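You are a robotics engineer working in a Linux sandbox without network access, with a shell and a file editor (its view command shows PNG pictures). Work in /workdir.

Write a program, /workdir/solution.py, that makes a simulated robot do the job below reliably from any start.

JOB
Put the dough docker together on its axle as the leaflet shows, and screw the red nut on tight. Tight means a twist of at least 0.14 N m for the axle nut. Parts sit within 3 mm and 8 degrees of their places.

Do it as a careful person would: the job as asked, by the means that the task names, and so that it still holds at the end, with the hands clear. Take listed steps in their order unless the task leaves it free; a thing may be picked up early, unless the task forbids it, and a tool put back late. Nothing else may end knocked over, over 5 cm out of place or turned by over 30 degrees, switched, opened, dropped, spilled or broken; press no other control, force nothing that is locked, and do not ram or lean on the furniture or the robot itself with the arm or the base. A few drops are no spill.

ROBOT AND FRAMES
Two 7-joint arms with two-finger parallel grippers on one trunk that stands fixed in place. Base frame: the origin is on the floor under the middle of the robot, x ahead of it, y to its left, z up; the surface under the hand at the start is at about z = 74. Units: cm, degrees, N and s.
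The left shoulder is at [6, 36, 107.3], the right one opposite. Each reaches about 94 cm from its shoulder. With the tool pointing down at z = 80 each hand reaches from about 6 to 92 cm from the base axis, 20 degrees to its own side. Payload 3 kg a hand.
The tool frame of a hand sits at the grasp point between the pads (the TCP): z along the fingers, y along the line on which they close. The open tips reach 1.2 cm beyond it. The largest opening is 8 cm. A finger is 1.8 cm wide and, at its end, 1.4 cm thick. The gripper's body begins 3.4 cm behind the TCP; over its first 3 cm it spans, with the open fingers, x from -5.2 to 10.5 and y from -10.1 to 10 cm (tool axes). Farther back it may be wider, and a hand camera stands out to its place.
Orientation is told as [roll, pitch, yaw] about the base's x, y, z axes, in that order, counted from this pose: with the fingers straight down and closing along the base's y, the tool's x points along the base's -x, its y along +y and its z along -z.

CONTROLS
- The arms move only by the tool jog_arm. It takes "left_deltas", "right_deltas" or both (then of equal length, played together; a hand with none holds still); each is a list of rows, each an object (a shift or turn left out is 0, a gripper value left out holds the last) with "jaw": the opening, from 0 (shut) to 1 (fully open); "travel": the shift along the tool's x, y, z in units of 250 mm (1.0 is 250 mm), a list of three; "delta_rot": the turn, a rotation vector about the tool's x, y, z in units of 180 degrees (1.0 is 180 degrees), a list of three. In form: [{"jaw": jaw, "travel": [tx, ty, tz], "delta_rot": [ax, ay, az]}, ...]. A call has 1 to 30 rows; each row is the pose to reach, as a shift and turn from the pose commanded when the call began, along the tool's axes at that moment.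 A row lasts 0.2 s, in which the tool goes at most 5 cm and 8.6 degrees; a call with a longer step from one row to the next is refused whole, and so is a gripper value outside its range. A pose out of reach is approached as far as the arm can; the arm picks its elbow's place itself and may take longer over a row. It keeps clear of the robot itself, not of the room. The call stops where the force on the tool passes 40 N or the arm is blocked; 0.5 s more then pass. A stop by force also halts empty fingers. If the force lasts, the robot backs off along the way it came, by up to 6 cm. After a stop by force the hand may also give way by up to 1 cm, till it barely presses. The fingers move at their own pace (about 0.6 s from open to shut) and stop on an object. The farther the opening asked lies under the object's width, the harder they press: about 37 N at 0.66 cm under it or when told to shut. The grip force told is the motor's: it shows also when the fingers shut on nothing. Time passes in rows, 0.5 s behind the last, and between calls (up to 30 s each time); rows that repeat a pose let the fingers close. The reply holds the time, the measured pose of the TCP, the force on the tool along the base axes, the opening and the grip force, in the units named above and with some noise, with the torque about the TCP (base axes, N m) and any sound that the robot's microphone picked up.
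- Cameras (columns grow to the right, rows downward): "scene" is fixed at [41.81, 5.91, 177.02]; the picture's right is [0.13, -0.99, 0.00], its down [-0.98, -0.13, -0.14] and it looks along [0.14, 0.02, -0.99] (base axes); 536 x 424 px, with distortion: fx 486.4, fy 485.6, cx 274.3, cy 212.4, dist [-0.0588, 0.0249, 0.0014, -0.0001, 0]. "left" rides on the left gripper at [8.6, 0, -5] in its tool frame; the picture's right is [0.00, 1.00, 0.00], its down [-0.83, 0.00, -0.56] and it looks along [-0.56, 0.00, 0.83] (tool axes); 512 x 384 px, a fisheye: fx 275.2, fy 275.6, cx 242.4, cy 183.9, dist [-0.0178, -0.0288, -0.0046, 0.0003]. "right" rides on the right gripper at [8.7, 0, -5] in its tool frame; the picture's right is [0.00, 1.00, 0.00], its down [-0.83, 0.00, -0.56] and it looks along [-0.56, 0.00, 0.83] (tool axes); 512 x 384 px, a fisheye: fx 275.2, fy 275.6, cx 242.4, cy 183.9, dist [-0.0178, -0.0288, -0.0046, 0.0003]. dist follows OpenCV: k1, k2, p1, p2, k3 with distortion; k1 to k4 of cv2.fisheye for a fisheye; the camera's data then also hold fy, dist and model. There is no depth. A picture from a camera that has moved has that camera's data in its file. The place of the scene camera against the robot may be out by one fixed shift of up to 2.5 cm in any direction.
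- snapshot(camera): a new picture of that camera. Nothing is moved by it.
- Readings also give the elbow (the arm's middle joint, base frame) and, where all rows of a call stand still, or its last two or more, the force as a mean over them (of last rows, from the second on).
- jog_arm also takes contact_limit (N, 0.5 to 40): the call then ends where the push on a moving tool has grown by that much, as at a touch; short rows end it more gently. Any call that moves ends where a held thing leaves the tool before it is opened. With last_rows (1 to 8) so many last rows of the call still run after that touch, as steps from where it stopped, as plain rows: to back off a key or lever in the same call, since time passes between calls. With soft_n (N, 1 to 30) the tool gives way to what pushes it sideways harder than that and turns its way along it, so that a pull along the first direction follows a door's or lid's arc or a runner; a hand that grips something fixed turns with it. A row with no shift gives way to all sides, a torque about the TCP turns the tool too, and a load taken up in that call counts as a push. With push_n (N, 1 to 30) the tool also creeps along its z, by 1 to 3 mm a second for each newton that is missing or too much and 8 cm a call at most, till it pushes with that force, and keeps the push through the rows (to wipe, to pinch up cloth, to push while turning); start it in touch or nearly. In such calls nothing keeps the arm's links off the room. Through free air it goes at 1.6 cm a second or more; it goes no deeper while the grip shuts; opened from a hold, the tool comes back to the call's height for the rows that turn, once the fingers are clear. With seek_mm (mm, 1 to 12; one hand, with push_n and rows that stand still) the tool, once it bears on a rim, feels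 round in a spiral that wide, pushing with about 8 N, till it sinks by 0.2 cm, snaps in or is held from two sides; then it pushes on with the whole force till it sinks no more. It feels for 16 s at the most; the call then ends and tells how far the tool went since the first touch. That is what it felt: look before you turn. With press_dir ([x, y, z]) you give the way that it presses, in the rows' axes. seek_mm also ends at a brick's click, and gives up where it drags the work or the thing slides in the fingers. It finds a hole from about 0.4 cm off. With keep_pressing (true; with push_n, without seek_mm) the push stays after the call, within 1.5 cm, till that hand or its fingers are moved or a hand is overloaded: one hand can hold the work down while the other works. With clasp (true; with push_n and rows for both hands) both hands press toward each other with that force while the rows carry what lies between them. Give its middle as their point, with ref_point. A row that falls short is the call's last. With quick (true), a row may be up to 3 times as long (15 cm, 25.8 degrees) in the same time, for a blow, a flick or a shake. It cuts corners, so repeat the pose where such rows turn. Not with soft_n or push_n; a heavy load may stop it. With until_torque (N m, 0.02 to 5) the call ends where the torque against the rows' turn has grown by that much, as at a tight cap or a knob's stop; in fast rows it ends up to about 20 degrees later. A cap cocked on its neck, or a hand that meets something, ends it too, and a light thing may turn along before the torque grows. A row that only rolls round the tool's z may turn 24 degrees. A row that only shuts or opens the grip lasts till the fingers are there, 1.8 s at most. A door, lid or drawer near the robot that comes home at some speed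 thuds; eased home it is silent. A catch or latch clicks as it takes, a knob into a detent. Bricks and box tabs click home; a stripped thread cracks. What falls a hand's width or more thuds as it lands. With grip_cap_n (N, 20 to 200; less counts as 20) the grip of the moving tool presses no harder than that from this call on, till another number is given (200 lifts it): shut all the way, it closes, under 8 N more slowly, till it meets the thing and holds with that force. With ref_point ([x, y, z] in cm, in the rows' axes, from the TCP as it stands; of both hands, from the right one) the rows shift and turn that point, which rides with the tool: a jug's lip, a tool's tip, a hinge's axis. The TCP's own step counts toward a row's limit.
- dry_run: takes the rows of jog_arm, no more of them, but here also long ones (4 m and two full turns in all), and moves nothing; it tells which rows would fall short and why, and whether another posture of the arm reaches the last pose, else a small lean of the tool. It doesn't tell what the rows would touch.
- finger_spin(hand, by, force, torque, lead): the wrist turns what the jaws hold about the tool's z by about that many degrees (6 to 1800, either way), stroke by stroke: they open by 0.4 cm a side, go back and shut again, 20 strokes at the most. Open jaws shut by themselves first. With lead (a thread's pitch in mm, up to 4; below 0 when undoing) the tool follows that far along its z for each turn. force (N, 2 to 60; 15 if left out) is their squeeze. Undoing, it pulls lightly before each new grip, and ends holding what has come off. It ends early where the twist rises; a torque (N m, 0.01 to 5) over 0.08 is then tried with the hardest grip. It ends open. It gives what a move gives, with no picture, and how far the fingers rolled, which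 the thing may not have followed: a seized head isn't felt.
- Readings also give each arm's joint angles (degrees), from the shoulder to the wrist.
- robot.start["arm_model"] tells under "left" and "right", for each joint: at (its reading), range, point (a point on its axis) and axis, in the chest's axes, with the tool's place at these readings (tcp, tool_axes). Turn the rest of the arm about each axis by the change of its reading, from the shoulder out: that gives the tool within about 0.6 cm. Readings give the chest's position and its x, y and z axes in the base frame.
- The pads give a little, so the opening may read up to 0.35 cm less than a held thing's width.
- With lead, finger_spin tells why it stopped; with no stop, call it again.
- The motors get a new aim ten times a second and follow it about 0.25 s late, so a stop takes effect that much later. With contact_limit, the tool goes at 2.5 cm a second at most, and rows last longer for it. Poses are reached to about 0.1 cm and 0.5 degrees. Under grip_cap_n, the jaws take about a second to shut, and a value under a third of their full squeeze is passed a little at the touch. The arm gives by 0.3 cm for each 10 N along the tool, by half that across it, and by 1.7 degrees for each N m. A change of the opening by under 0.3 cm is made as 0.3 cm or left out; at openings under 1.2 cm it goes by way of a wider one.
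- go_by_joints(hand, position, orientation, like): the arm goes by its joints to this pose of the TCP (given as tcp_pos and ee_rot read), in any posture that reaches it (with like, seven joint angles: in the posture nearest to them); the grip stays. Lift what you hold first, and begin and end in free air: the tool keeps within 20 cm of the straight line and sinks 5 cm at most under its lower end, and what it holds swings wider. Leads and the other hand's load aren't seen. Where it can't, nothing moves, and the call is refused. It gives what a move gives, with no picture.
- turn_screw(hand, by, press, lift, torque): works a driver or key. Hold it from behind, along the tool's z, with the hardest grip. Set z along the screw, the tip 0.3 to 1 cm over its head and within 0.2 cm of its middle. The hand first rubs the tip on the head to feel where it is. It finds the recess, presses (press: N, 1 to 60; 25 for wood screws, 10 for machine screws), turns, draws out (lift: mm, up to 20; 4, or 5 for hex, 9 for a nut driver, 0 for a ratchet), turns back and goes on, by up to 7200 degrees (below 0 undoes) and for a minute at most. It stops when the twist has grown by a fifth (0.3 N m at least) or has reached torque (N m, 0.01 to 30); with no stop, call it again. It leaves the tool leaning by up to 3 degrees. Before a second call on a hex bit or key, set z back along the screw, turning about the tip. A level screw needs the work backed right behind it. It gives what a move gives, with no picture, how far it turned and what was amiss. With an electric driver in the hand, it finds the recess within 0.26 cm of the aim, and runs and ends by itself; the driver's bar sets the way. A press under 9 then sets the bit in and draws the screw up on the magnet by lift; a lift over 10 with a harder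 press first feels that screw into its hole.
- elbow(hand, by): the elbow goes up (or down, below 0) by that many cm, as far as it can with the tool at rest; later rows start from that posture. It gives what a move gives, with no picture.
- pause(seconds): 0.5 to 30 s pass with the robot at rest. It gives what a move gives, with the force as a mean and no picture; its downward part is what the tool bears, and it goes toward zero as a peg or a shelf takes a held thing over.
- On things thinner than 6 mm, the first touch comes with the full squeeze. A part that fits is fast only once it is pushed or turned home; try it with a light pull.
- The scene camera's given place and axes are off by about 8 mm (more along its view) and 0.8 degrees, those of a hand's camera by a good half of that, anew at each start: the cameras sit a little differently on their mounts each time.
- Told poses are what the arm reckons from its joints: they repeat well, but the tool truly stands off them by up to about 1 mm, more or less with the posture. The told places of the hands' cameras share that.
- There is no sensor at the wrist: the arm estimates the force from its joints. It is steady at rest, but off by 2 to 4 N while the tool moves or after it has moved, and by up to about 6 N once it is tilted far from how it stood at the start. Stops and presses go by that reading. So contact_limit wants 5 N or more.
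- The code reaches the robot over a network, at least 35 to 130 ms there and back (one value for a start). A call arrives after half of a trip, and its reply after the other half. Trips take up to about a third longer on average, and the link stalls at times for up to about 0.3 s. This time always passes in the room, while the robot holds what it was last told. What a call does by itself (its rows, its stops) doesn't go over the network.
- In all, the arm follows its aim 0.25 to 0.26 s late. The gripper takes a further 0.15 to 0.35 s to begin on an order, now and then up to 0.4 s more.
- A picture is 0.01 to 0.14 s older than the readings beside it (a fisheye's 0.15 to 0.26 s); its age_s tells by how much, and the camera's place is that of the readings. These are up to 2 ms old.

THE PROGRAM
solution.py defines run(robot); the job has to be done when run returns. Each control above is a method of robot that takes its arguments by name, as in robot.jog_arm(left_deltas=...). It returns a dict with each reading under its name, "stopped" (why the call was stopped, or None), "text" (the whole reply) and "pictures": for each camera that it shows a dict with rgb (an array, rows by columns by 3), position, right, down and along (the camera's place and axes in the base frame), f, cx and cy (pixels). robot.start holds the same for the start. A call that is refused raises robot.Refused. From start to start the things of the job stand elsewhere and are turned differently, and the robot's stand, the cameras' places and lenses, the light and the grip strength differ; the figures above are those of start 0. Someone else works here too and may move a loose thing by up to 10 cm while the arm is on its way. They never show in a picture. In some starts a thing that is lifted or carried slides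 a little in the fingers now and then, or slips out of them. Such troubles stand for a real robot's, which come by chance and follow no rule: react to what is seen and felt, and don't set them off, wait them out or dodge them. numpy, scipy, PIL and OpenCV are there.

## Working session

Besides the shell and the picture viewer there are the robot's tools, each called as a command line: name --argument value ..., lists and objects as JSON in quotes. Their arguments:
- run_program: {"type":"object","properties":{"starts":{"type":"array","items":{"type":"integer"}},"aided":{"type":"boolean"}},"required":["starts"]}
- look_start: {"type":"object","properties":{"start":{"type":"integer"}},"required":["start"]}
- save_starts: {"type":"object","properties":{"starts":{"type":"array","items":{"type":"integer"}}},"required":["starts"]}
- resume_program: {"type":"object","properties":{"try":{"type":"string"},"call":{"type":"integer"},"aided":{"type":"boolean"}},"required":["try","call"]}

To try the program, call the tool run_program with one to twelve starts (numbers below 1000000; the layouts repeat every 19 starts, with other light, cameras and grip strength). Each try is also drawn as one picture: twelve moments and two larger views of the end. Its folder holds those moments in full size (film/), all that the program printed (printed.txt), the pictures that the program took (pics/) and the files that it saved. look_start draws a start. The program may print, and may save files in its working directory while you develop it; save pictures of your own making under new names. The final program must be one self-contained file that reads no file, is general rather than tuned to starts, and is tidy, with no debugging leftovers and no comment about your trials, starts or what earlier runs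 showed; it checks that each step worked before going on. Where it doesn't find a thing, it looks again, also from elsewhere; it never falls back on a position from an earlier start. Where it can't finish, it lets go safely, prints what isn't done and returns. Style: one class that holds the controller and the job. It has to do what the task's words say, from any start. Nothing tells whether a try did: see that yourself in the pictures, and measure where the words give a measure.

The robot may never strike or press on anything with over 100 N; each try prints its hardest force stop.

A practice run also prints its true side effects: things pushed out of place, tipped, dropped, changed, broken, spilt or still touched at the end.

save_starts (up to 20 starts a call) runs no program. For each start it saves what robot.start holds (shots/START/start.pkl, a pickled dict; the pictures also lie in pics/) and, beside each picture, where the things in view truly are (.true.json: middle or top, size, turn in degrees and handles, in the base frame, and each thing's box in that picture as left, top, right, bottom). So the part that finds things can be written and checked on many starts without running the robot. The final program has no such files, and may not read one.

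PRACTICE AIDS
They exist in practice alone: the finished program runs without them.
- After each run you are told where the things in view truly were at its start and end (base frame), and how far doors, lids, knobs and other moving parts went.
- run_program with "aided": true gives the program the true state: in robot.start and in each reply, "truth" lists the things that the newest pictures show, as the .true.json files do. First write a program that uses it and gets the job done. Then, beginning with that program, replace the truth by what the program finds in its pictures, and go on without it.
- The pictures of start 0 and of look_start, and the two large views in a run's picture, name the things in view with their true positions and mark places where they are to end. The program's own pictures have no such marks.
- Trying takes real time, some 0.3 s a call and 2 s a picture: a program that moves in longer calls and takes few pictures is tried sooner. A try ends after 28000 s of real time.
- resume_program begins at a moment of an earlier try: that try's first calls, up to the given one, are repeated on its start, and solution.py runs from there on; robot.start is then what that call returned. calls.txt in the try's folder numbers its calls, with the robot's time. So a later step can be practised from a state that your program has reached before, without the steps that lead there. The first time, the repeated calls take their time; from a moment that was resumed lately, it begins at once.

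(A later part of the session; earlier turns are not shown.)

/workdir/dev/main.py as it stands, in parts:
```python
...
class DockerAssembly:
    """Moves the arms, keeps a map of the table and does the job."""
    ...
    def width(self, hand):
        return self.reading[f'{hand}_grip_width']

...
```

```bash
cd /workdir; sed -n 400,780p dev/main.py
```

```text
class DockerAssembly:
    """Moves the arms, keeps a map of the table and does the job."""

    def __init__(self, robot):
        self.robot = robot
        self.reading = robot.start
        self.pose, self.axes = {}, {}
        for hand in SIDE:
            self.take_pose_from_reading(hand)
        self.shoulder = {hand: np.add(robot.start['chest position'], robot.start['arm_model'][hand]['point'][0])
                         for hand in SIDE}
        self.mount = {hand: np.zeros(6) for hand in SIDE}
        self.axle = {}
        self.parts, self.fixed = [], []
        self.clutter = np.zeros(GRID.shape[:2], bool)
        self.stack = None
        self.done = 0

    # ------------------------------------------------------------ moving

    def take_pose_from_reading(self, hand):
        x, y, z = self.reading[f'{hand}_tcp_pos']
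        roll, tilt, yaw = self.reading[f'{hand}_ee_rot']
        wound = SIDE[hand] * self.reading[f'{hand}_joint angles'][6]
        self.pose[hand] = np.array([x, y, z, yaw + 360 * round((wound - yaw) / 360), tilt])
        self.axes[hand] = tool_axes(yaw, tilt, roll)

    def jog(self, hand, rows, **options):
        self.reading = self.robot.jog_arm(**{f'{hand}_deltas': rows}, **options)
        return not self.reading['stopped']

    def move(self, hand, goal, step=4.5, **options):
        """Goes straight to a pose; False if the hand was stopped or fell short."""
        gap = goal - self.pose[hand]
        count = int(np.ceil(max(length(gap[:3]) / step, length(gap[3:]) / 7.5, 1)))
        path = np.linspace(self.pose[hand], goal, count + 1)[1:]
        for poses in np.array_split(path, np.ceil(count / 30)):
            axes, start = self.axes[hand], self.pose[hand][:3]
            rows = [{'travel': ((pose[:3] - start) @ axes / 25).tolist(),
                     'delta_rot': (Rotation.from_matrix(axes.T @ tool_axes(*pose[3:])).as_rotvec() / np.pi).tolist()}
                    for pose in poses]
            went = self.jog(hand, rows, **options)
            self.take_pose_from_reading(hand)
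            miss = self.pose[hand] - poses[-1]
            if not went or length(miss[:3]) > 1 or length(miss[3:]) > 3:
                return False
            if length(miss[:3]) < .2 and length(miss[3:]) < .8:
                self.pose[hand], self.axes[hand] = poses[-1], tool_axes(*poses[-1, 3:])
        return True

    def move_to_height(self, hand, z, **options):
        return self.move(hand, np.r_[self.pose[hand][:2], z, self.pose[hand][3:]], **options)

    def lower(self, hand, z, limit=8):
        """Goes down gently to z or to a touch; returns how far above z it ends."""
        self.move_to_height(hand, z, step=.8, contact_limit=limit)
        return self.pose[hand][2] - z

    def set_fingers(self, hand, opening):
        self.jog(hand, [{'jaw': min(opening / 8, 1)}])
        if self.reading['stopped']:
            self.take_pose_from_reading(hand)

    def width(self, hand):
        return self.reading[f'{hand}_grip_width']

    def holds(self, hand, kind):
        return abs(self.width(hand) - SHAPES[kind].width) < .35

    def travel(self, hand, goal):
        """Goes to a pose over all that is in the way, and turns the hand where the arm has reach to spare."""
        start, shoulder = self.pose[hand], self.shoulder[hand][:2]
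        corners = [start, goal]
        if length(goal[3:] - start[3:]) > 10 and max(abs(start[4]), abs(goal[4])) > 2:
            far = max(corners, key=lambda pose: length(pose[:2] - shoulder))
            midway = (start + goal)[:2] / 2 - shoulder
            corners.insert(1, np.r_[shoulder + midway * min(1, 70 / length(midway)), far[2:]])
        path = np.concatenate([np.linspace(a, b, 30) for a, b in zip(corners, corners[1:])])
        for z in np.arange(max(start[2], goal[2]), 108, 2):
            path[:, 2] = z
            if self.clearance(hand, path, 8).min() > 1.8:
                break
        for pose in [np.r_[corner[:2], path[0, 2], corner[3:]] for corner in corners] + [goal]:
            if length(pose - self.pose[hand]) > .01 and not self.move(hand, pose):
                return False
        return True

    def park(self, hand):
        if length(self.pose[hand] - mirrored(hand, PARK)) > 2:
            self.travel(hand, mirrored(hand, PARK))

    def make_way_for(self, hand):
        for other in SIDE.keys() - {hand}:
            self.park(other)

    # ------------------------------------------------------------ looking

    def look(self, hand):
        self.reading = self.robot.pause(seconds=.5)
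        return make_view(hand, self.robot.snapshot(camera=hand)['pictures'][hand], self.mount[hand])

    def look_from(self, hand, poses):
        return [self.look(hand) for pose in poses if self.travel(hand, pose)]

    def survey(self):
        """Calibrates the cameras and finds the stand, the leaflet, the axle and the parts."""
        views, seen = [], []
        for shift in ([0] * 5, [-8, -6, 3, 20, 0]):
            for hand in SIDE:
                self.set_fingers(hand, 8)
                new = self.look_from(hand, [mirrored(hand, np.add(pose, shift)) for pose in SURVEY])
                self.park(hand)
                views += new
                seen += [part for view in new for part in sightings(view)]
                self.recalibrate(hand, views, seen)
            stand = find_stand(views)
            if stand:
                break
        else:
            raise RuntimeError('the stand with the axle was not found')
        axle, way = stand
        self.stack = solid(axle, AXLE_FOOT, SHAPES['wheel'].radius)
        leaflet = find_leaflet(views, axle)
        self.fixed = [solid(axle, AXLE_TIP, 2)] + leaflet

        for hand in SIDE:
            over_axle = np.array([np.r_[axle, AXLE_TIP + 4, SIDE[hand] * yaw, 0] for yaw in (0, -45, -90, -180)])
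            if arm_posture(self.shoulder[hand], over_axle)[0].min() > 2:
                self.make_way_for(hand)
                new = self.look_from(hand, over_axle)
                views += new
                seen += [part for view in new for part in sightings(view)]
                self.recalibrate(hand, views, seen)
                if len(new) == len(over_axle):
                    axle = self.axle[hand] = find_axle(new, axle)
        if not self.axle:
            raise RuntimeError('no hand can get over the axle')

        self.stack.middle = axle
        blocks = [solid(axle + way * (start + end) / 2, TABLE + height, half=((end - start) / 2, half_width), way=way)
                  for start, end, half_width, height in STAND_BLOCKS]
        self.fixed = [solid(axle, AXLE_TIP, AXLE_RADIUS), self.stack] + blocks + leaflet
        floor = at_height(GRID, TABLE)
        self.clutter = find_clutter(views) & (distance_to(blocks, floor) > 8) & (distance_to(leaflet, floor) > 3)
        for view in views:
            self.update_parts(view, [part for part in seen if part.view is view])

    def recalibrate(self, hand, views, seen):
        self.mount[hand] = calibrate([part for part in seen if part.view.hand == hand], self.mount[hand])
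        for view in views:
            remount(view, self.mount[view.hand])

    def hidden(self, eyes, points, margin):
        """Whether a fixed thing comes within margin of each line of sight."""
        sight_lines = np.linspace(points, eyes, 60)
        return distance_to(self.fixed, sight_lines).min(0) <= margin

    def update_parts(self, view, seen):
        """Enters what a picture shows in the map, and strikes out parts that are plainly gone."""
        seen = [part for part in seen if not self.hidden(view.eye, part.foot + [0, 0, .8], 0)]
        kept = []
        for old in self.parts:
            radius = SHAPES[old.kind].radius
            if any(length(new.foot - old.foot) < radius for new in seen):
                continue
            in_plain_view = (in_frame(view, project(view, old.foot), 300 * (radius + 1) / length(old.foot - view.eye))
                             and not self.hidden(view.eye, old.foot, radius))
            old.trust -= in_plain_view
            if old.trust >= 0:
                kept.append(old)
        for new in seen:
            same = [old for old in self.parts if old.kind == new.kind and length(new.foot - old.foot) < 1]
            new.trust = 2 if same else 1
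            self.clutter &= length(GRID - new.foot[:2]) > SHAPES[new.kind].radius + 2
        self.parts = kept + seen

    def look_for_parts(self, hand):
        view = self.look(hand)
        self.update_parts(view, sightings(view))
        return view

    def search(self, kind, attempt):
        """Looks over the table again, from other places each time, till a part of this kind shows."""
        axle = self.stack.middle
        for hand in sorted(SIDE, key=lambda hand: self.pose[hand][2]):
            self.make_way_for(hand)
            shift = np.array([(0, 0, 0, 0, 0), (-8, -8, -4, 30, 0), (-4, 6, -2, -60, 0)][attempt % 3])
            poses = [np.r_[axle - [4, 0], 100, SIDE[hand] * yaw, 15] for yaw in (0, -150) if hand in self.axle]
            for pose in poses + [mirrored(hand, pose + shift) for pose in SURVEY]:
                if self.travel(hand, pose):
                    view = self.look_for_parts(hand)
                    if any(part.kind == kind and part.view is view for part in self.parts):
                        return

    # ------------------------------------------------------------ planning

    def obstacles(self, but=None):
        return self.fixed + [solid(part.foot, part.foot[2] + SHAPES[part.kind].height, SHAPES[part.kind].radius)
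                             for part in self.parts if part is not but]

    def room_at(self, points, but=None):
        """Distance from points to the nearest thing; things that are not known are taken to be 7 cm high."""
        beside = cv2.distanceTransform(np.uint8(~self.clutter), cv2.DIST_L2, 5) * CELL
        cells = np.clip((points[..., :2] - CORNER) / CELL, 0, np.array(beside.shape) - 1).astype(int)
        to_clutter = np.hypot(beside[cells[..., 0], cells[..., 1]], np.maximum(points[..., 2] - TABLE - 7, 0))
        return np.minimum(to_clutter, distance_to(self.obstacles(but), points))

    def clearance(self, hand, poses, opening, but=None):
        points = poses[:, None, :3] + hand_outline(opening) @ tool_axes(poses[:, 3], poses[:, 4]).transpose(0, 2, 1)
        housings = arm_posture(self.shoulder[hand], poses)[3]
        return np.minimum(self.room_at(points, but).min(1), distance_to(self.fixed, housings).min(1) - 5.2)

    def pose_costs(self, hand, poses, opening, but=None):
        """How awkward each pose at the table is; infinite where the arm can't take it."""
        spare, bend, roll, _ = arm_posture(self.shoulder[hand], poses)
        from_other_hand = length(poses[:, :2] - mirrored(hand, PARK)[:2] * [1, -1])
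        usable = (spare > .25) & (bend > 5) & (-192 < roll) & (roll < 95) & (from_other_hand > 26)
        room = np.zeros(len(poses))
        if usable.any():
            room[usable] = self.clearance(hand, poses[usable], opening, but)
        way_there = poses - self.pose[hand]
        costs = (4 * np.maximum(1.6 - room, 0) ** 2 + 2 * np.maximum(1.3 - spare, 0) + np.maximum(25 - bend, 0) / 20
                 + abs(poses[:, 4]) / 20 + abs(roll + 10) / 400
                 + np.minimum(length(way_there[:, :2]) / 20 + length(way_there[:, 3:]) / 40, .5))
        return np.where(room > .25, costs, np.inf)

    def grasps(self, part, hand, upright):
        """The best way for a hand to grip a part: upright and centred, or else in any way."""
        wheel = part.kind == 'wheel'
        yaws = np.degrees(part.spin) % 30 + np.arange(-255, 256, 30) if wheel else np.arange(-240, 241, 15)
        if upright:
            choices = lattice(yaws, [0], [0])
        else:
            choices = lattice(yaws, [-25, -15, 0, 8, 15, 22, 29, 36], [0, 1, 1.8] if wheel else [0, .5])
        yaw, tilt, short = choices.T
        to_middle = (.6 * SHAPES[part.kind].height - grip_height(part.kind, tilt)) * np.tan(np.radians(tilt))
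        xy = part.foot[:2] + (short - to_middle)[:, None] * heading(yaw)
        poses = np.column_stack([xy, part.foot[2] + grip_height(part.kind, tilt), yaw, tilt])
        costs = self.pose_costs(hand, poses, open_width(part.kind), part) + 1.5 * short + (2 - part.trust) / 4
        eyes = poses[:, :3] + tool_axes(yaw, tilt) @ CAMERA_IN_TOOL + [0, 0, 8]
        costs += 5 * self.hidden(eyes, np.broadcast_to(part.foot, eyes.shape), .8 * SHAPES[part.kind].radius)
        direct = upright and hand in self.axle
        return Record(part=part, hand=hand, pose=poses[costs.argmin()], direct=direct, cost=costs.min() + 3 * (not direct))

    def plan(self, kind):
        options = []
        for upright in (True, False):
            options += [self.grasps(part, hand, upright) for part in self.parts if part.kind == kind for hand in SIDE]
            best = min(options, key=lambda grasp: grasp.cost, default=None)
            if best and best.cost < (4 if upright else np.inf):
                return best
        return None

    # ------------------------------------------------------------ handling

    def pick(self, kind):
        """Grips a part of this kind and lifts it off the table; returns the grasp, or None if that failed."""
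        view = None
        for _ in range(4):
            grasp = self.plan(kind)
            if not grasp:
                return None
            hand, pose = grasp.hand, grasp.pose
            off = pose - self.pose[hand]
            if grasp.part.view is view and view.hand == hand and length(off[:2]) < 1.5 and length(off[3:]) < 10:
                break
            self.make_way_for(hand)
            self.set_fingers(hand, open_width(kind))
            if not self.travel(hand, pose + [0, 0, 8, 0, 0]):
                return None
            view = self.look_for_parts(hand)
            self.parts = [part for part in self.parts if part is not grasp.part]
        else:
            return None
        if self.move(hand, pose + [0, 0, 6, 0, 0]) and self.lower(hand, pose[2]) < .3:
            self.set_fingers(hand, 0)
            if self.holds(hand, kind):
                self.parts = [part for part in self.parts if part is not grasp.part]
                self.move_to_height(hand, pose[2] + 8)
                return grasp
            self.set_fingers(hand, open_width(kind))
        self.move_to_height(hand, pose[2] + 8)
        return None

    def set_down(self, grasp):
        """Puts the held part on a clear spot from which a hand can take it upright."""
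        hand, kind = grasp.hand, grasp.part.kind
        spots = self.stack.middle + lattice(np.arange(-24, 9, 2), np.arange(-26, 27, 2))
        room = np.minimum(self.room_at(at_height(spots, TABLE)), 8)
        stretch = np.min([abs(length(spots - self.shoulder[other][:2]) - 62) for other in self.axle], 0)
        worth = room - np.maximum(stretch - 8, 0) - length(spots - self.pose[hand][:2]) / 25
        poses = np.array([np.r_[spot, grasp.pose[2], yaw, grasp.pose[4]]
                          for spot in spots[np.argsort(-worth)[:40]] for yaw in range(-210, 211, 30)])
        costs = self.pose_costs(hand, poses, open_width(kind)) - np.repeat(np.sort(worth)[::-1][:40], 15)
        pose = poses[costs.argmin()] if np.isfinite(costs.min()) else grasp.pose
        if self.travel(hand, pose + [0, 0, 8, 0, 0]):
            self.lower(hand, pose[2])
        self.set_fingers(hand, open_width(kind))
        self.move_to_height(hand, pose[2] + 10)
        self.look_for_parts(hand)

    def seat_height(self):
        return AXLE_FOOT + sum(SHAPES[kind].height for kind in ORDER[:self.done])

    def over_axle(self, hand):
        return np.r_[self.axle[hand], AXLE_TIP + 4, 0, 0]

    def thread_on(self, hand, kind):
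        """Lowers the held part onto the shaft and lets it go; False if it is still held."""
        held_at = grip_height(kind, 0)
        goal = max(self.seat_height() + held_at + .1, AXLE_TIP - PALM_DEPTH + .6)
        if self.lower(hand, goal, 15) > .4 and self.holds(hand, kind):
            self.jog(hand, [{}] * 6, push_n=8, seek_mm=5)
            self.take_pose_from_reading(hand)
            if self.pose[hand][2] < goal or self.lower(hand, goal, 15) < .4:
                self.move_to_height(hand, goal)
        if self.pose[hand][2] > goal + .4 and self.holds(hand, kind):
            self.move_to_height(hand, AXLE_TIP + 4)
            return False
        self.set_fingers(hand, open_width(kind))
        self.move_to_height(hand, AXLE_TIP + 4)
        return True

    def screw_on(self, hand):
        """Starts the held nut on the thread and turns it till it is tight; False if it is still held."""
        seated = self.seat_height() + .2 + grip_height('nut', 0)
        self.lower(hand, seated, 6)
        for _ in range(6):
            self.reading = self.robot.finger_spin(hand=hand, by=720, force=15, torque=TIGHT_TORQUE, lead=THREAD_PITCH_MM)
            self.take_pose_from_reading(hand)
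            if 'rose to the torque' in self.reading['text']:
                break
        self.set_fingers(hand, open_width('nut'))
        self.move_to_height(hand, AXLE_TIP + 5)
        return True

    def on_top(self, hand, kind):
        """Whether a picture shows a part of this kind lying on the stack."""
        self.travel(hand, self.over_axle(hand))
        view, shape = self.look(hand), SHAPES[kind]
        toward = np.degrees(np.arctan2(*(view.eye[:2] - self.axle[hand])[::-1]))
        face = np.linspace(shape.bore + .15, shape.body - .15, 6)[:, None, None] * heading(toward + np.arange(-40, 41, 10))
        cues = colour_cues(tint_at(view, project(view, at_height(self.axle[hand] + face, self.seat_height() + shape.height))))
        cues['wheel'] = 1 - np.max(list(cues.values()), 0)
        return cues[kind].mean() > .6

    def add_part(self, kind):
        for attempt in range(14):
            if not self.plan(kind):
                self.search(kind, attempt)
            grasp = self.pick(kind)
            if not grasp:
                continue
            hand = grasp.hand
            if grasp.direct and self.travel(hand, self.over_axle(hand)) and self.holds(hand, kind):
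                let_go = self.screw_on(hand) if kind == 'nut' else self.thread_on(hand, kind)
                if let_go and self.on_top(hand, kind):
                    return
            if self.holds(hand, kind):
                self.set_down(grasp)
        raise RuntimeError(f'the {kind} could not be put on the axle')

    def run(self):
        try:
            self.survey()
            for kind in ORDER:
                self.add_part(kind)
                self.stack.top = self.seat_height() + SHAPES[kind].height
                self.done += 1
        except (RuntimeError, self.robot.Refused) as trouble:
            print(f'Stopped: {trouble}. Not done: {", ".join(ORDER[self.done:])}.')
        for hand in SIDE:
            self.park(hand)


def run(robot):
    DockerAssembly(robot).run()
```

View /workdir/tmp/a.png

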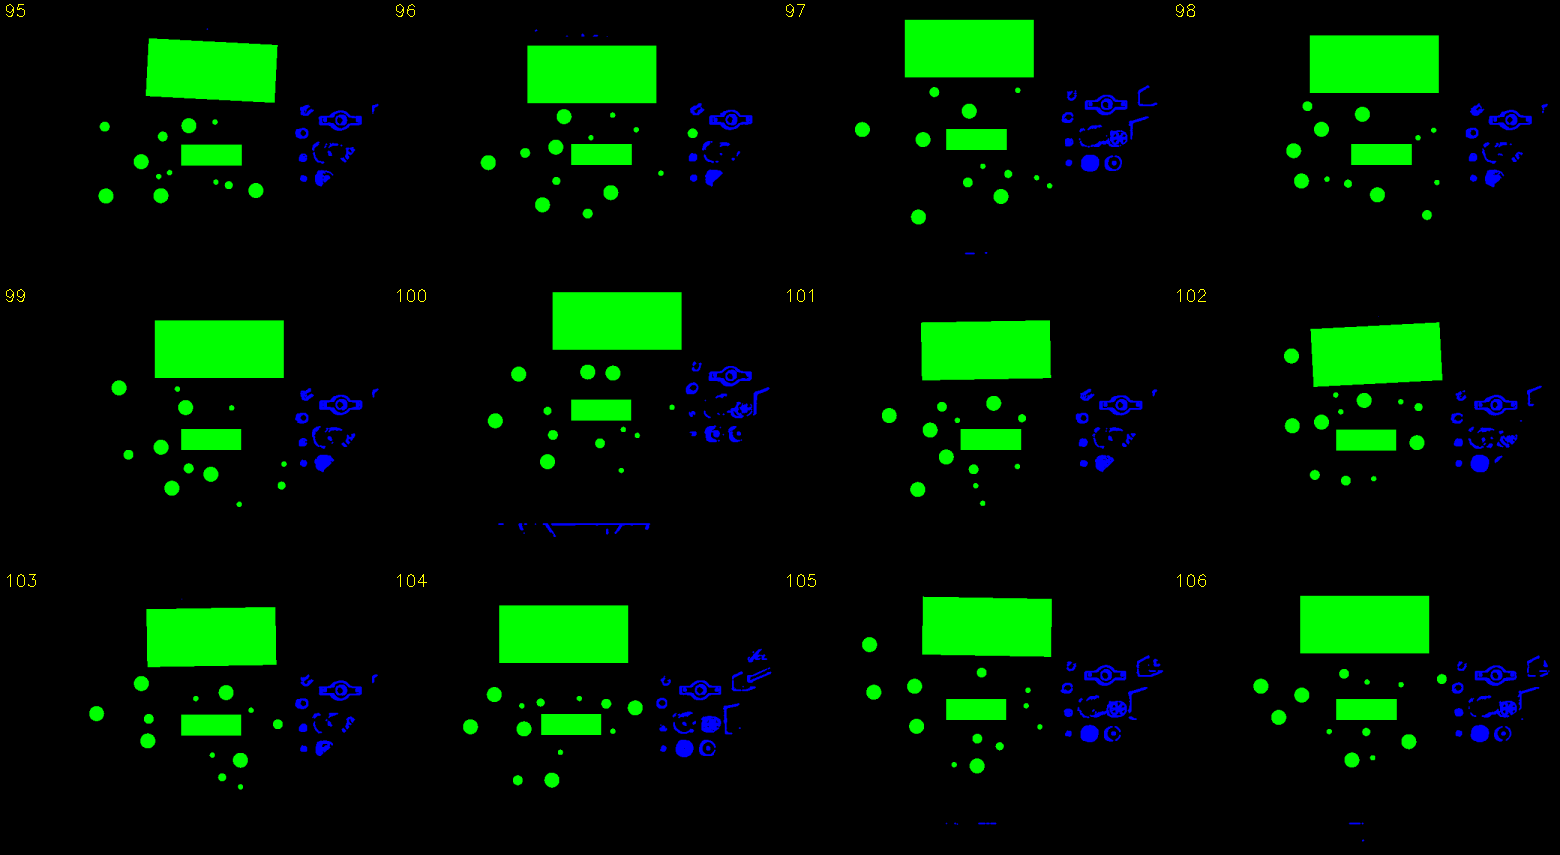

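```bash
cd /workdir; cat > dev/debug.py <<'EOF'


# ======== practice hook ========
import functools, time as _time, pickle as _pickle, traceback as _tb
np.set_printoptions(precision=2, suppress=True, linewidth=200)
_LOG = []
_STATE = Record(calls=0, depth=0, t=0.0, pics=[], truth=None)


def note(*a):
    _LOG.append(f'{_STATE.calls:4d} {_STATE.t:7.1f} ' + '  ' * _STATE.depth + ' '.join(_fmt(x) for x in a))


def _fmt(x):
    if isinstance(x, Record):
        if hasattr(x, 'pose') and hasattr(x, 'part'):
            return f'<{x.part.kind} {x.part.foot} {x.hand} {x.pose} direct={x.direct} cost={x.cost:.1f}>'
        if hasattr(x, 'rgb'):
            return '<view>'
        if hasattr(x, 'foot'):
            return f'<{x.kind} {x.foot}>'
        return '<rec>'
    if isinstance(x, (float, np.floating)):
        return f'{x:.2f}'
    if isinstance(x, (list, tuple)):
        return '[' + ' '.join(_fmt(y) for y in x) + ']'
    return str(x)


class _Spy:
    def __init__(self, robot):
        self._r = robot
        self.start, self.Refused = robot.start, robot.Refused

    def __getattr__(self, name):
        def call(**kw):
            _STATE.calls += 1
            r = getattr(self._r, name)(**kw)
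            _STATE.t = r.get('time', _STATE.t)
            hand = kw.get('hand') or kw.get('camera') or ('left' if 'left_deltas' in kw else 'right')
            if name == 'snapshot':
                _STATE.pics.append((_STATE.calls, hand, r['pictures'][hand], r.get('truth'), r.get(f'{hand}_tcp_pos'), r.get(f'{hand}_ee_rot')))
            extra = [k for k in r if k not in self.start and k not in ('stopped', 'text', 'pictures', 'truth')]
            if r.get('stopped') or name == 'finger_spin' or extra:
                note('!', name, hand, r.get('stopped'), 'pos', r.get(f'{hand}_tcp_pos'), 'F', r.get(f'{hand}_force'), 'w', r.get(f'{hand}_grip_width'), {k: r[k] for k in extra})
            return r
        return call


def _wrap(name):
    f = getattr(DockerAssembly, name, None)
    if f is None:
        return

    @functools.wraps(f)
    def g(self, *a, **k):
        quiet = name in _QUIET
        if not quiet:
            note('>', name, *a)
            _STATE.depth += 1
        try:
            r = f(self, *a, **k)
        finally:
            _STATE.depth -= not quiet
        if quiet:
            note('=', name, *a, '->', r, *([self.width(a[0])] if name == 'holds' else []))
        elif r is not None:
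            note('<', name, r)
        if name == 'survey':
            note('axle', self.axle, 'mount', self.mount)
            note('parts', self.parts)
        return r
    setattr(DockerAssembly, name, g)


_QUIET = ['plan', 'lower', 'holds', 'on_top', 'slide', 'shift_in_hand', 'stack_top', 'feel_top']
for _n in _QUIET + ['survey', 'search', 'pick', 'set_down', 'thread_on', 'screw_on', 'add_part', 'nudge', 'drag', 'recover', 'stand_up', 'tighten']:
    _wrap(_n)


def run(robot):
    t0 = _time.process_time()
    try:
        DockerAssembly(_Spy(robot)).run()
    except Exception:
        print(_tb.format_exc()[-600:])
        note(_tb.format_exc())
    note('cpu', _time.process_time() - t0)
    open('log.txt', 'w').write('\n'.join(_LOG) + '\n')
    _pickle.dump(_STATE.pics, open('pics.pkl', 'wb'))
EOF
cat > mk.sh <<'EOF'
#!/bin/sh
cd /workdir; cat dev/main.py dev/debug.py > solution.py; python -c "import solution" && echo built
EOF
chmod +x mk.sh; ./mk.sh; df -h /workdir | tail -1; du -sh runs
```

```text
built
/dev/vda        252G  2.0G   80G   3% /
445M	runs
```

run_program --starts '[95,97,101]' --aided true

```text
start 95: the program ran to its end; ended at 643 s after 346 calls; force stops 0; side effects: none; picture: runs/015_start95/film.png
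truly, at the start (base frame, cm): end disc middle [69.5, 10.7, 74.4], turned -173.0 degrees; pin wheel middle [51.6, -20.1, 74.6], turned -120.0 degrees; wheel spacer middle [56.2, 12.1, 74.5], turned 8.0 degrees; pin wheel middle [49.7, 29.7, 74.6], turned -41.0 degrees; wheel spacer middle [57.5, 8.5, 74.5], turned 13.0 degrees; pin wheel middle [49.8, 11.4, 74.6], turned 67.0 degrees; wheel spacer middle [54.3, -7.0, 74.5], turned -157.0 degrees; pin wheel middle [61.1, 17.9, 74.6], turned 85.0 degrees; wheel spacer middle [74.3, -6.7, 74.5], turned -58.0 degrees; pin wheel middle [73.1, 2.0, 74.6], turned 48.0 degrees; end disc middle [72.9, 30.1, 74.4], turned -106.0 degrees; axle nut middle [53.2, -11.2, 74.9], turned -172.0 degrees; docker frame middle [63.3, -6.3, 82.8], turned -90.0 degrees; stone spring middle [55.3, -36.5, 74.8], turned -90.0 degrees; crank washer middle [62.3, -36.5, 74.2], turned -90.0 degrees; stone casing middle [63.8, -43.5, 76.6], turned -90.0 degrees
truly, at the end (base frame, cm): end disc middle [63.3, 1.0, 87.7], turned -98.0 degrees; pin wheel middle [63.3, 1.0, 82.3], turned -135.0 degrees; wheel spacer middle [63.3, 1.0, 81.2], turned 39.0 degrees; pin wheel middle [63.3, 1.0, 84.5], turned -15.0 degrees; pin wheel middle [63.3, 1.1, 78.0], turned 107.0 degrees; wheel spacer middle [63.3, 1.0, 85.6], turned 159.0 degrees; pin wheel middle [63.3, 1.0, 80.2], turned 103.0 degrees; wheel spacer middle [63.3, 1.0, 83.4], turned 149.0 degrees; pin wheel middle [63.3, 1.0, 86.7], turned 75.0 degrees; end disc middle [63.3, 1.1, 77.0], turned -80.0 degrees; axle nut middle [63.3, 1.0, 89.1], turned 158.0 degrees; stone spring middle [55.3, -36.5, 74.8], turned -90.0 degrees; bed stone middle [55.3, -43.5, 74.8], turned -90.0 degrees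; cork pad middle [55.3, -51.5, 74.4], turned -90.0 degrees; stone casing middle [63.8, -43.5, 76.6], turned -90.0 degrees; crank washer middle [62.3, -36.5, 74.2], turned -90.0 degrees

start 97: the program ran to its end; ended at 671 s after 342 calls; force stops 0; side effects: none; picture: runs/015_start97/film.png
truly, at the start (base frame, cm): end disc middle [54.0, 2.4, 74.4], turned -73.0 degrees; pin wheel middle [42.5, 18.9, 74.6], turned -43.0 degrees; wheel spacer middle [52.8, -24.9, 74.5], turned -173.0 degrees; pin wheel middle [49.3, -8.6, 74.6], turned -133.0 degrees; wheel spacer middle [59.4, -2.6, 74.5], turned 132.0 degrees; pin wheel middle [77.8, 2.0, 74.6], turned -173.0 degrees; wheel spacer middle [55.6, -20.6, 74.5], turned -127.0 degrees; pin wheel middle [71.7, 37.5, 74.6], turned 47.0 degrees; wheel spacer middle [84.7, -14.2, 74.5], turned -47.0 degrees; pin wheel middle [68.4, 17.3, 74.6], turned 14.0 degrees; end disc middle [84.2, 13.6, 74.4], turned 128.0 degrees; axle nut middle [56.8, -11.1, 74.9], turned -178.0 degrees; stone spring middle [60.3, -31.5, 74.8], turned -90.0 degrees; bed stone middle [60.3, -38.5, 74.8], turned -90.0 degrees; crank washer middle [67.3, -31.5, 74.2], turned -90.0 degrees; stone casing middle [68.8, -38.5, 76.6], turned -90.0 degrees
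truly, at the end (base frame, cm): end disc middle [68.2, 6.0, 77.0], turned -29.0 degrees; pin wheel middle [68.2, 6.0, 84.5], turned -15.0 degrees; wheel spacer middle [68.2, 6.0, 83.4], turned 173.0 degrees; pin wheel middle [68.3, 6.0, 78.0], turned -82.0 degrees; wheel spacer middle [68.3, 6.0, 79.1], turned 118.0 degrees; pin wheel middle [68.2, 6.0, 86.7], turned -15.0 degrees; wheel spacer middle [68.3, 6.0, 81.2], turned 174.0 degrees; pin wheel middle [68.3, 6.0, 80.2], turned 45.0 degrees; wheel spacer middle [68.2, 6.0, 85.6], turned 165.0 degrees; pin wheel middle [68.2, 6.0, 82.3], turned 77.0 degrees; end disc middle [68.3, 6.0, 87.7], turned 157.0 degrees; axle nut middle [68.3, 6.0, 89.1], turned 153.0 degrees; bed stone middle [60.3, -38.5, 74.8], turned -90.0 degrees; stone spring middle [60.3, -31.5, 74.8], turned -90.0 degrees; cork pad middle [60.3, -46.5, 74.4], turned -90.0 degrees; stone casing middle [68.8, -38.5, 76.6], turned -90.0 degrees

start 101: the program ran to its end; ended at 588 s after 286 calls; force stops 0; side effects: none; picture: runs/015_start101/film.png
truly, at the start (base frame, cm): end disc middle [53.5, 0.3, 74.4], turned 87.0 degrees; pin wheel middle [66.6, 14.8, 74.6], turned -22.0 degrees; wheel spacer middle [42.1, -2.7, 74.5], turned 123.0 degrees; pin wheel middle [57.6, 9.5, 74.6], turned -105.0 degrees; wheel spacer middle [47.9, -0.4, 74.5], turned -89.0 degrees; pin wheel middle [46.8, 18.9, 74.6], turned -109.0 degrees; wheel spacer middle [54.3, -14.3, 74.5], turned 96.0 degrees; pin wheel middle [75.4, -6.3, 74.6], turned -113.0 degrees; wheel spacer middle [69.8, 5.7, 74.5], turned 147.0 degrees; pin wheel middle [71.4, 28.4, 74.6], turned -2.0 degrees; end disc middle [74.3, 10.8, 74.4], turned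 111.0 degrees; axle nut middle [70.4, -15.9, 74.9], turned 17.0 degrees; docker frame middle [63.3, -6.3, 82.8], turned -90.0 degrees; stone spring middle [55.3, -36.5, 74.8], turned -90.0 degrees; crank washer middle [62.3, -36.5, 74.2], turned -90.0 degrees; crank nut middle [70.3, -36.0, 74.9], turned -90.0 degrees
truly, at the end (base frame, cm): end disc middle [63.3, 1.0, 77.0], turned 132.0 degrees; pin wheel middle [63.3, 1.0, 82.3], turned 17.0 degrees; pin wheel middle [63.3, 1.0, 80.2], turned -73.0 degrees; wheel spacer middle [63.3, 1.0, 83.4], turned -133.0 degrees; pin wheel middle [63.3, 1.0, 84.5], turned -74.0 degrees; wheel spacer middle [63.3, 1.0, 85.6], turned 53.0 degrees; pin wheel middle [63.3, 1.0, 86.7], turned 77.0 degrees; pin wheel middle [63.3, 1.0, 78.0], turned 15.0 degrees; end disc middle [63.3, 1.0, 87.7], turned 143.0 degrees; axle nut middle [63.3, 1.0, 89.1], turned 157.0 degrees; stone spring middle [55.3, -36.5, 74.8], turned -90.0 degrees; bed stone middle [55.3, -43.5, 74.8], turned -90.0 degrees; cork pad middle [55.3, -51.5, 74.4], turned -90.0 degrees; stone casing middle [63.8, -43.5, 76.6], turned -90.0 degrees; crank washer middle [62.3, -36.5, 74.2], turned -90.0 degrees; runner stone middle [63.3, -52.2, 75.0], turned -90.0 degrees
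```

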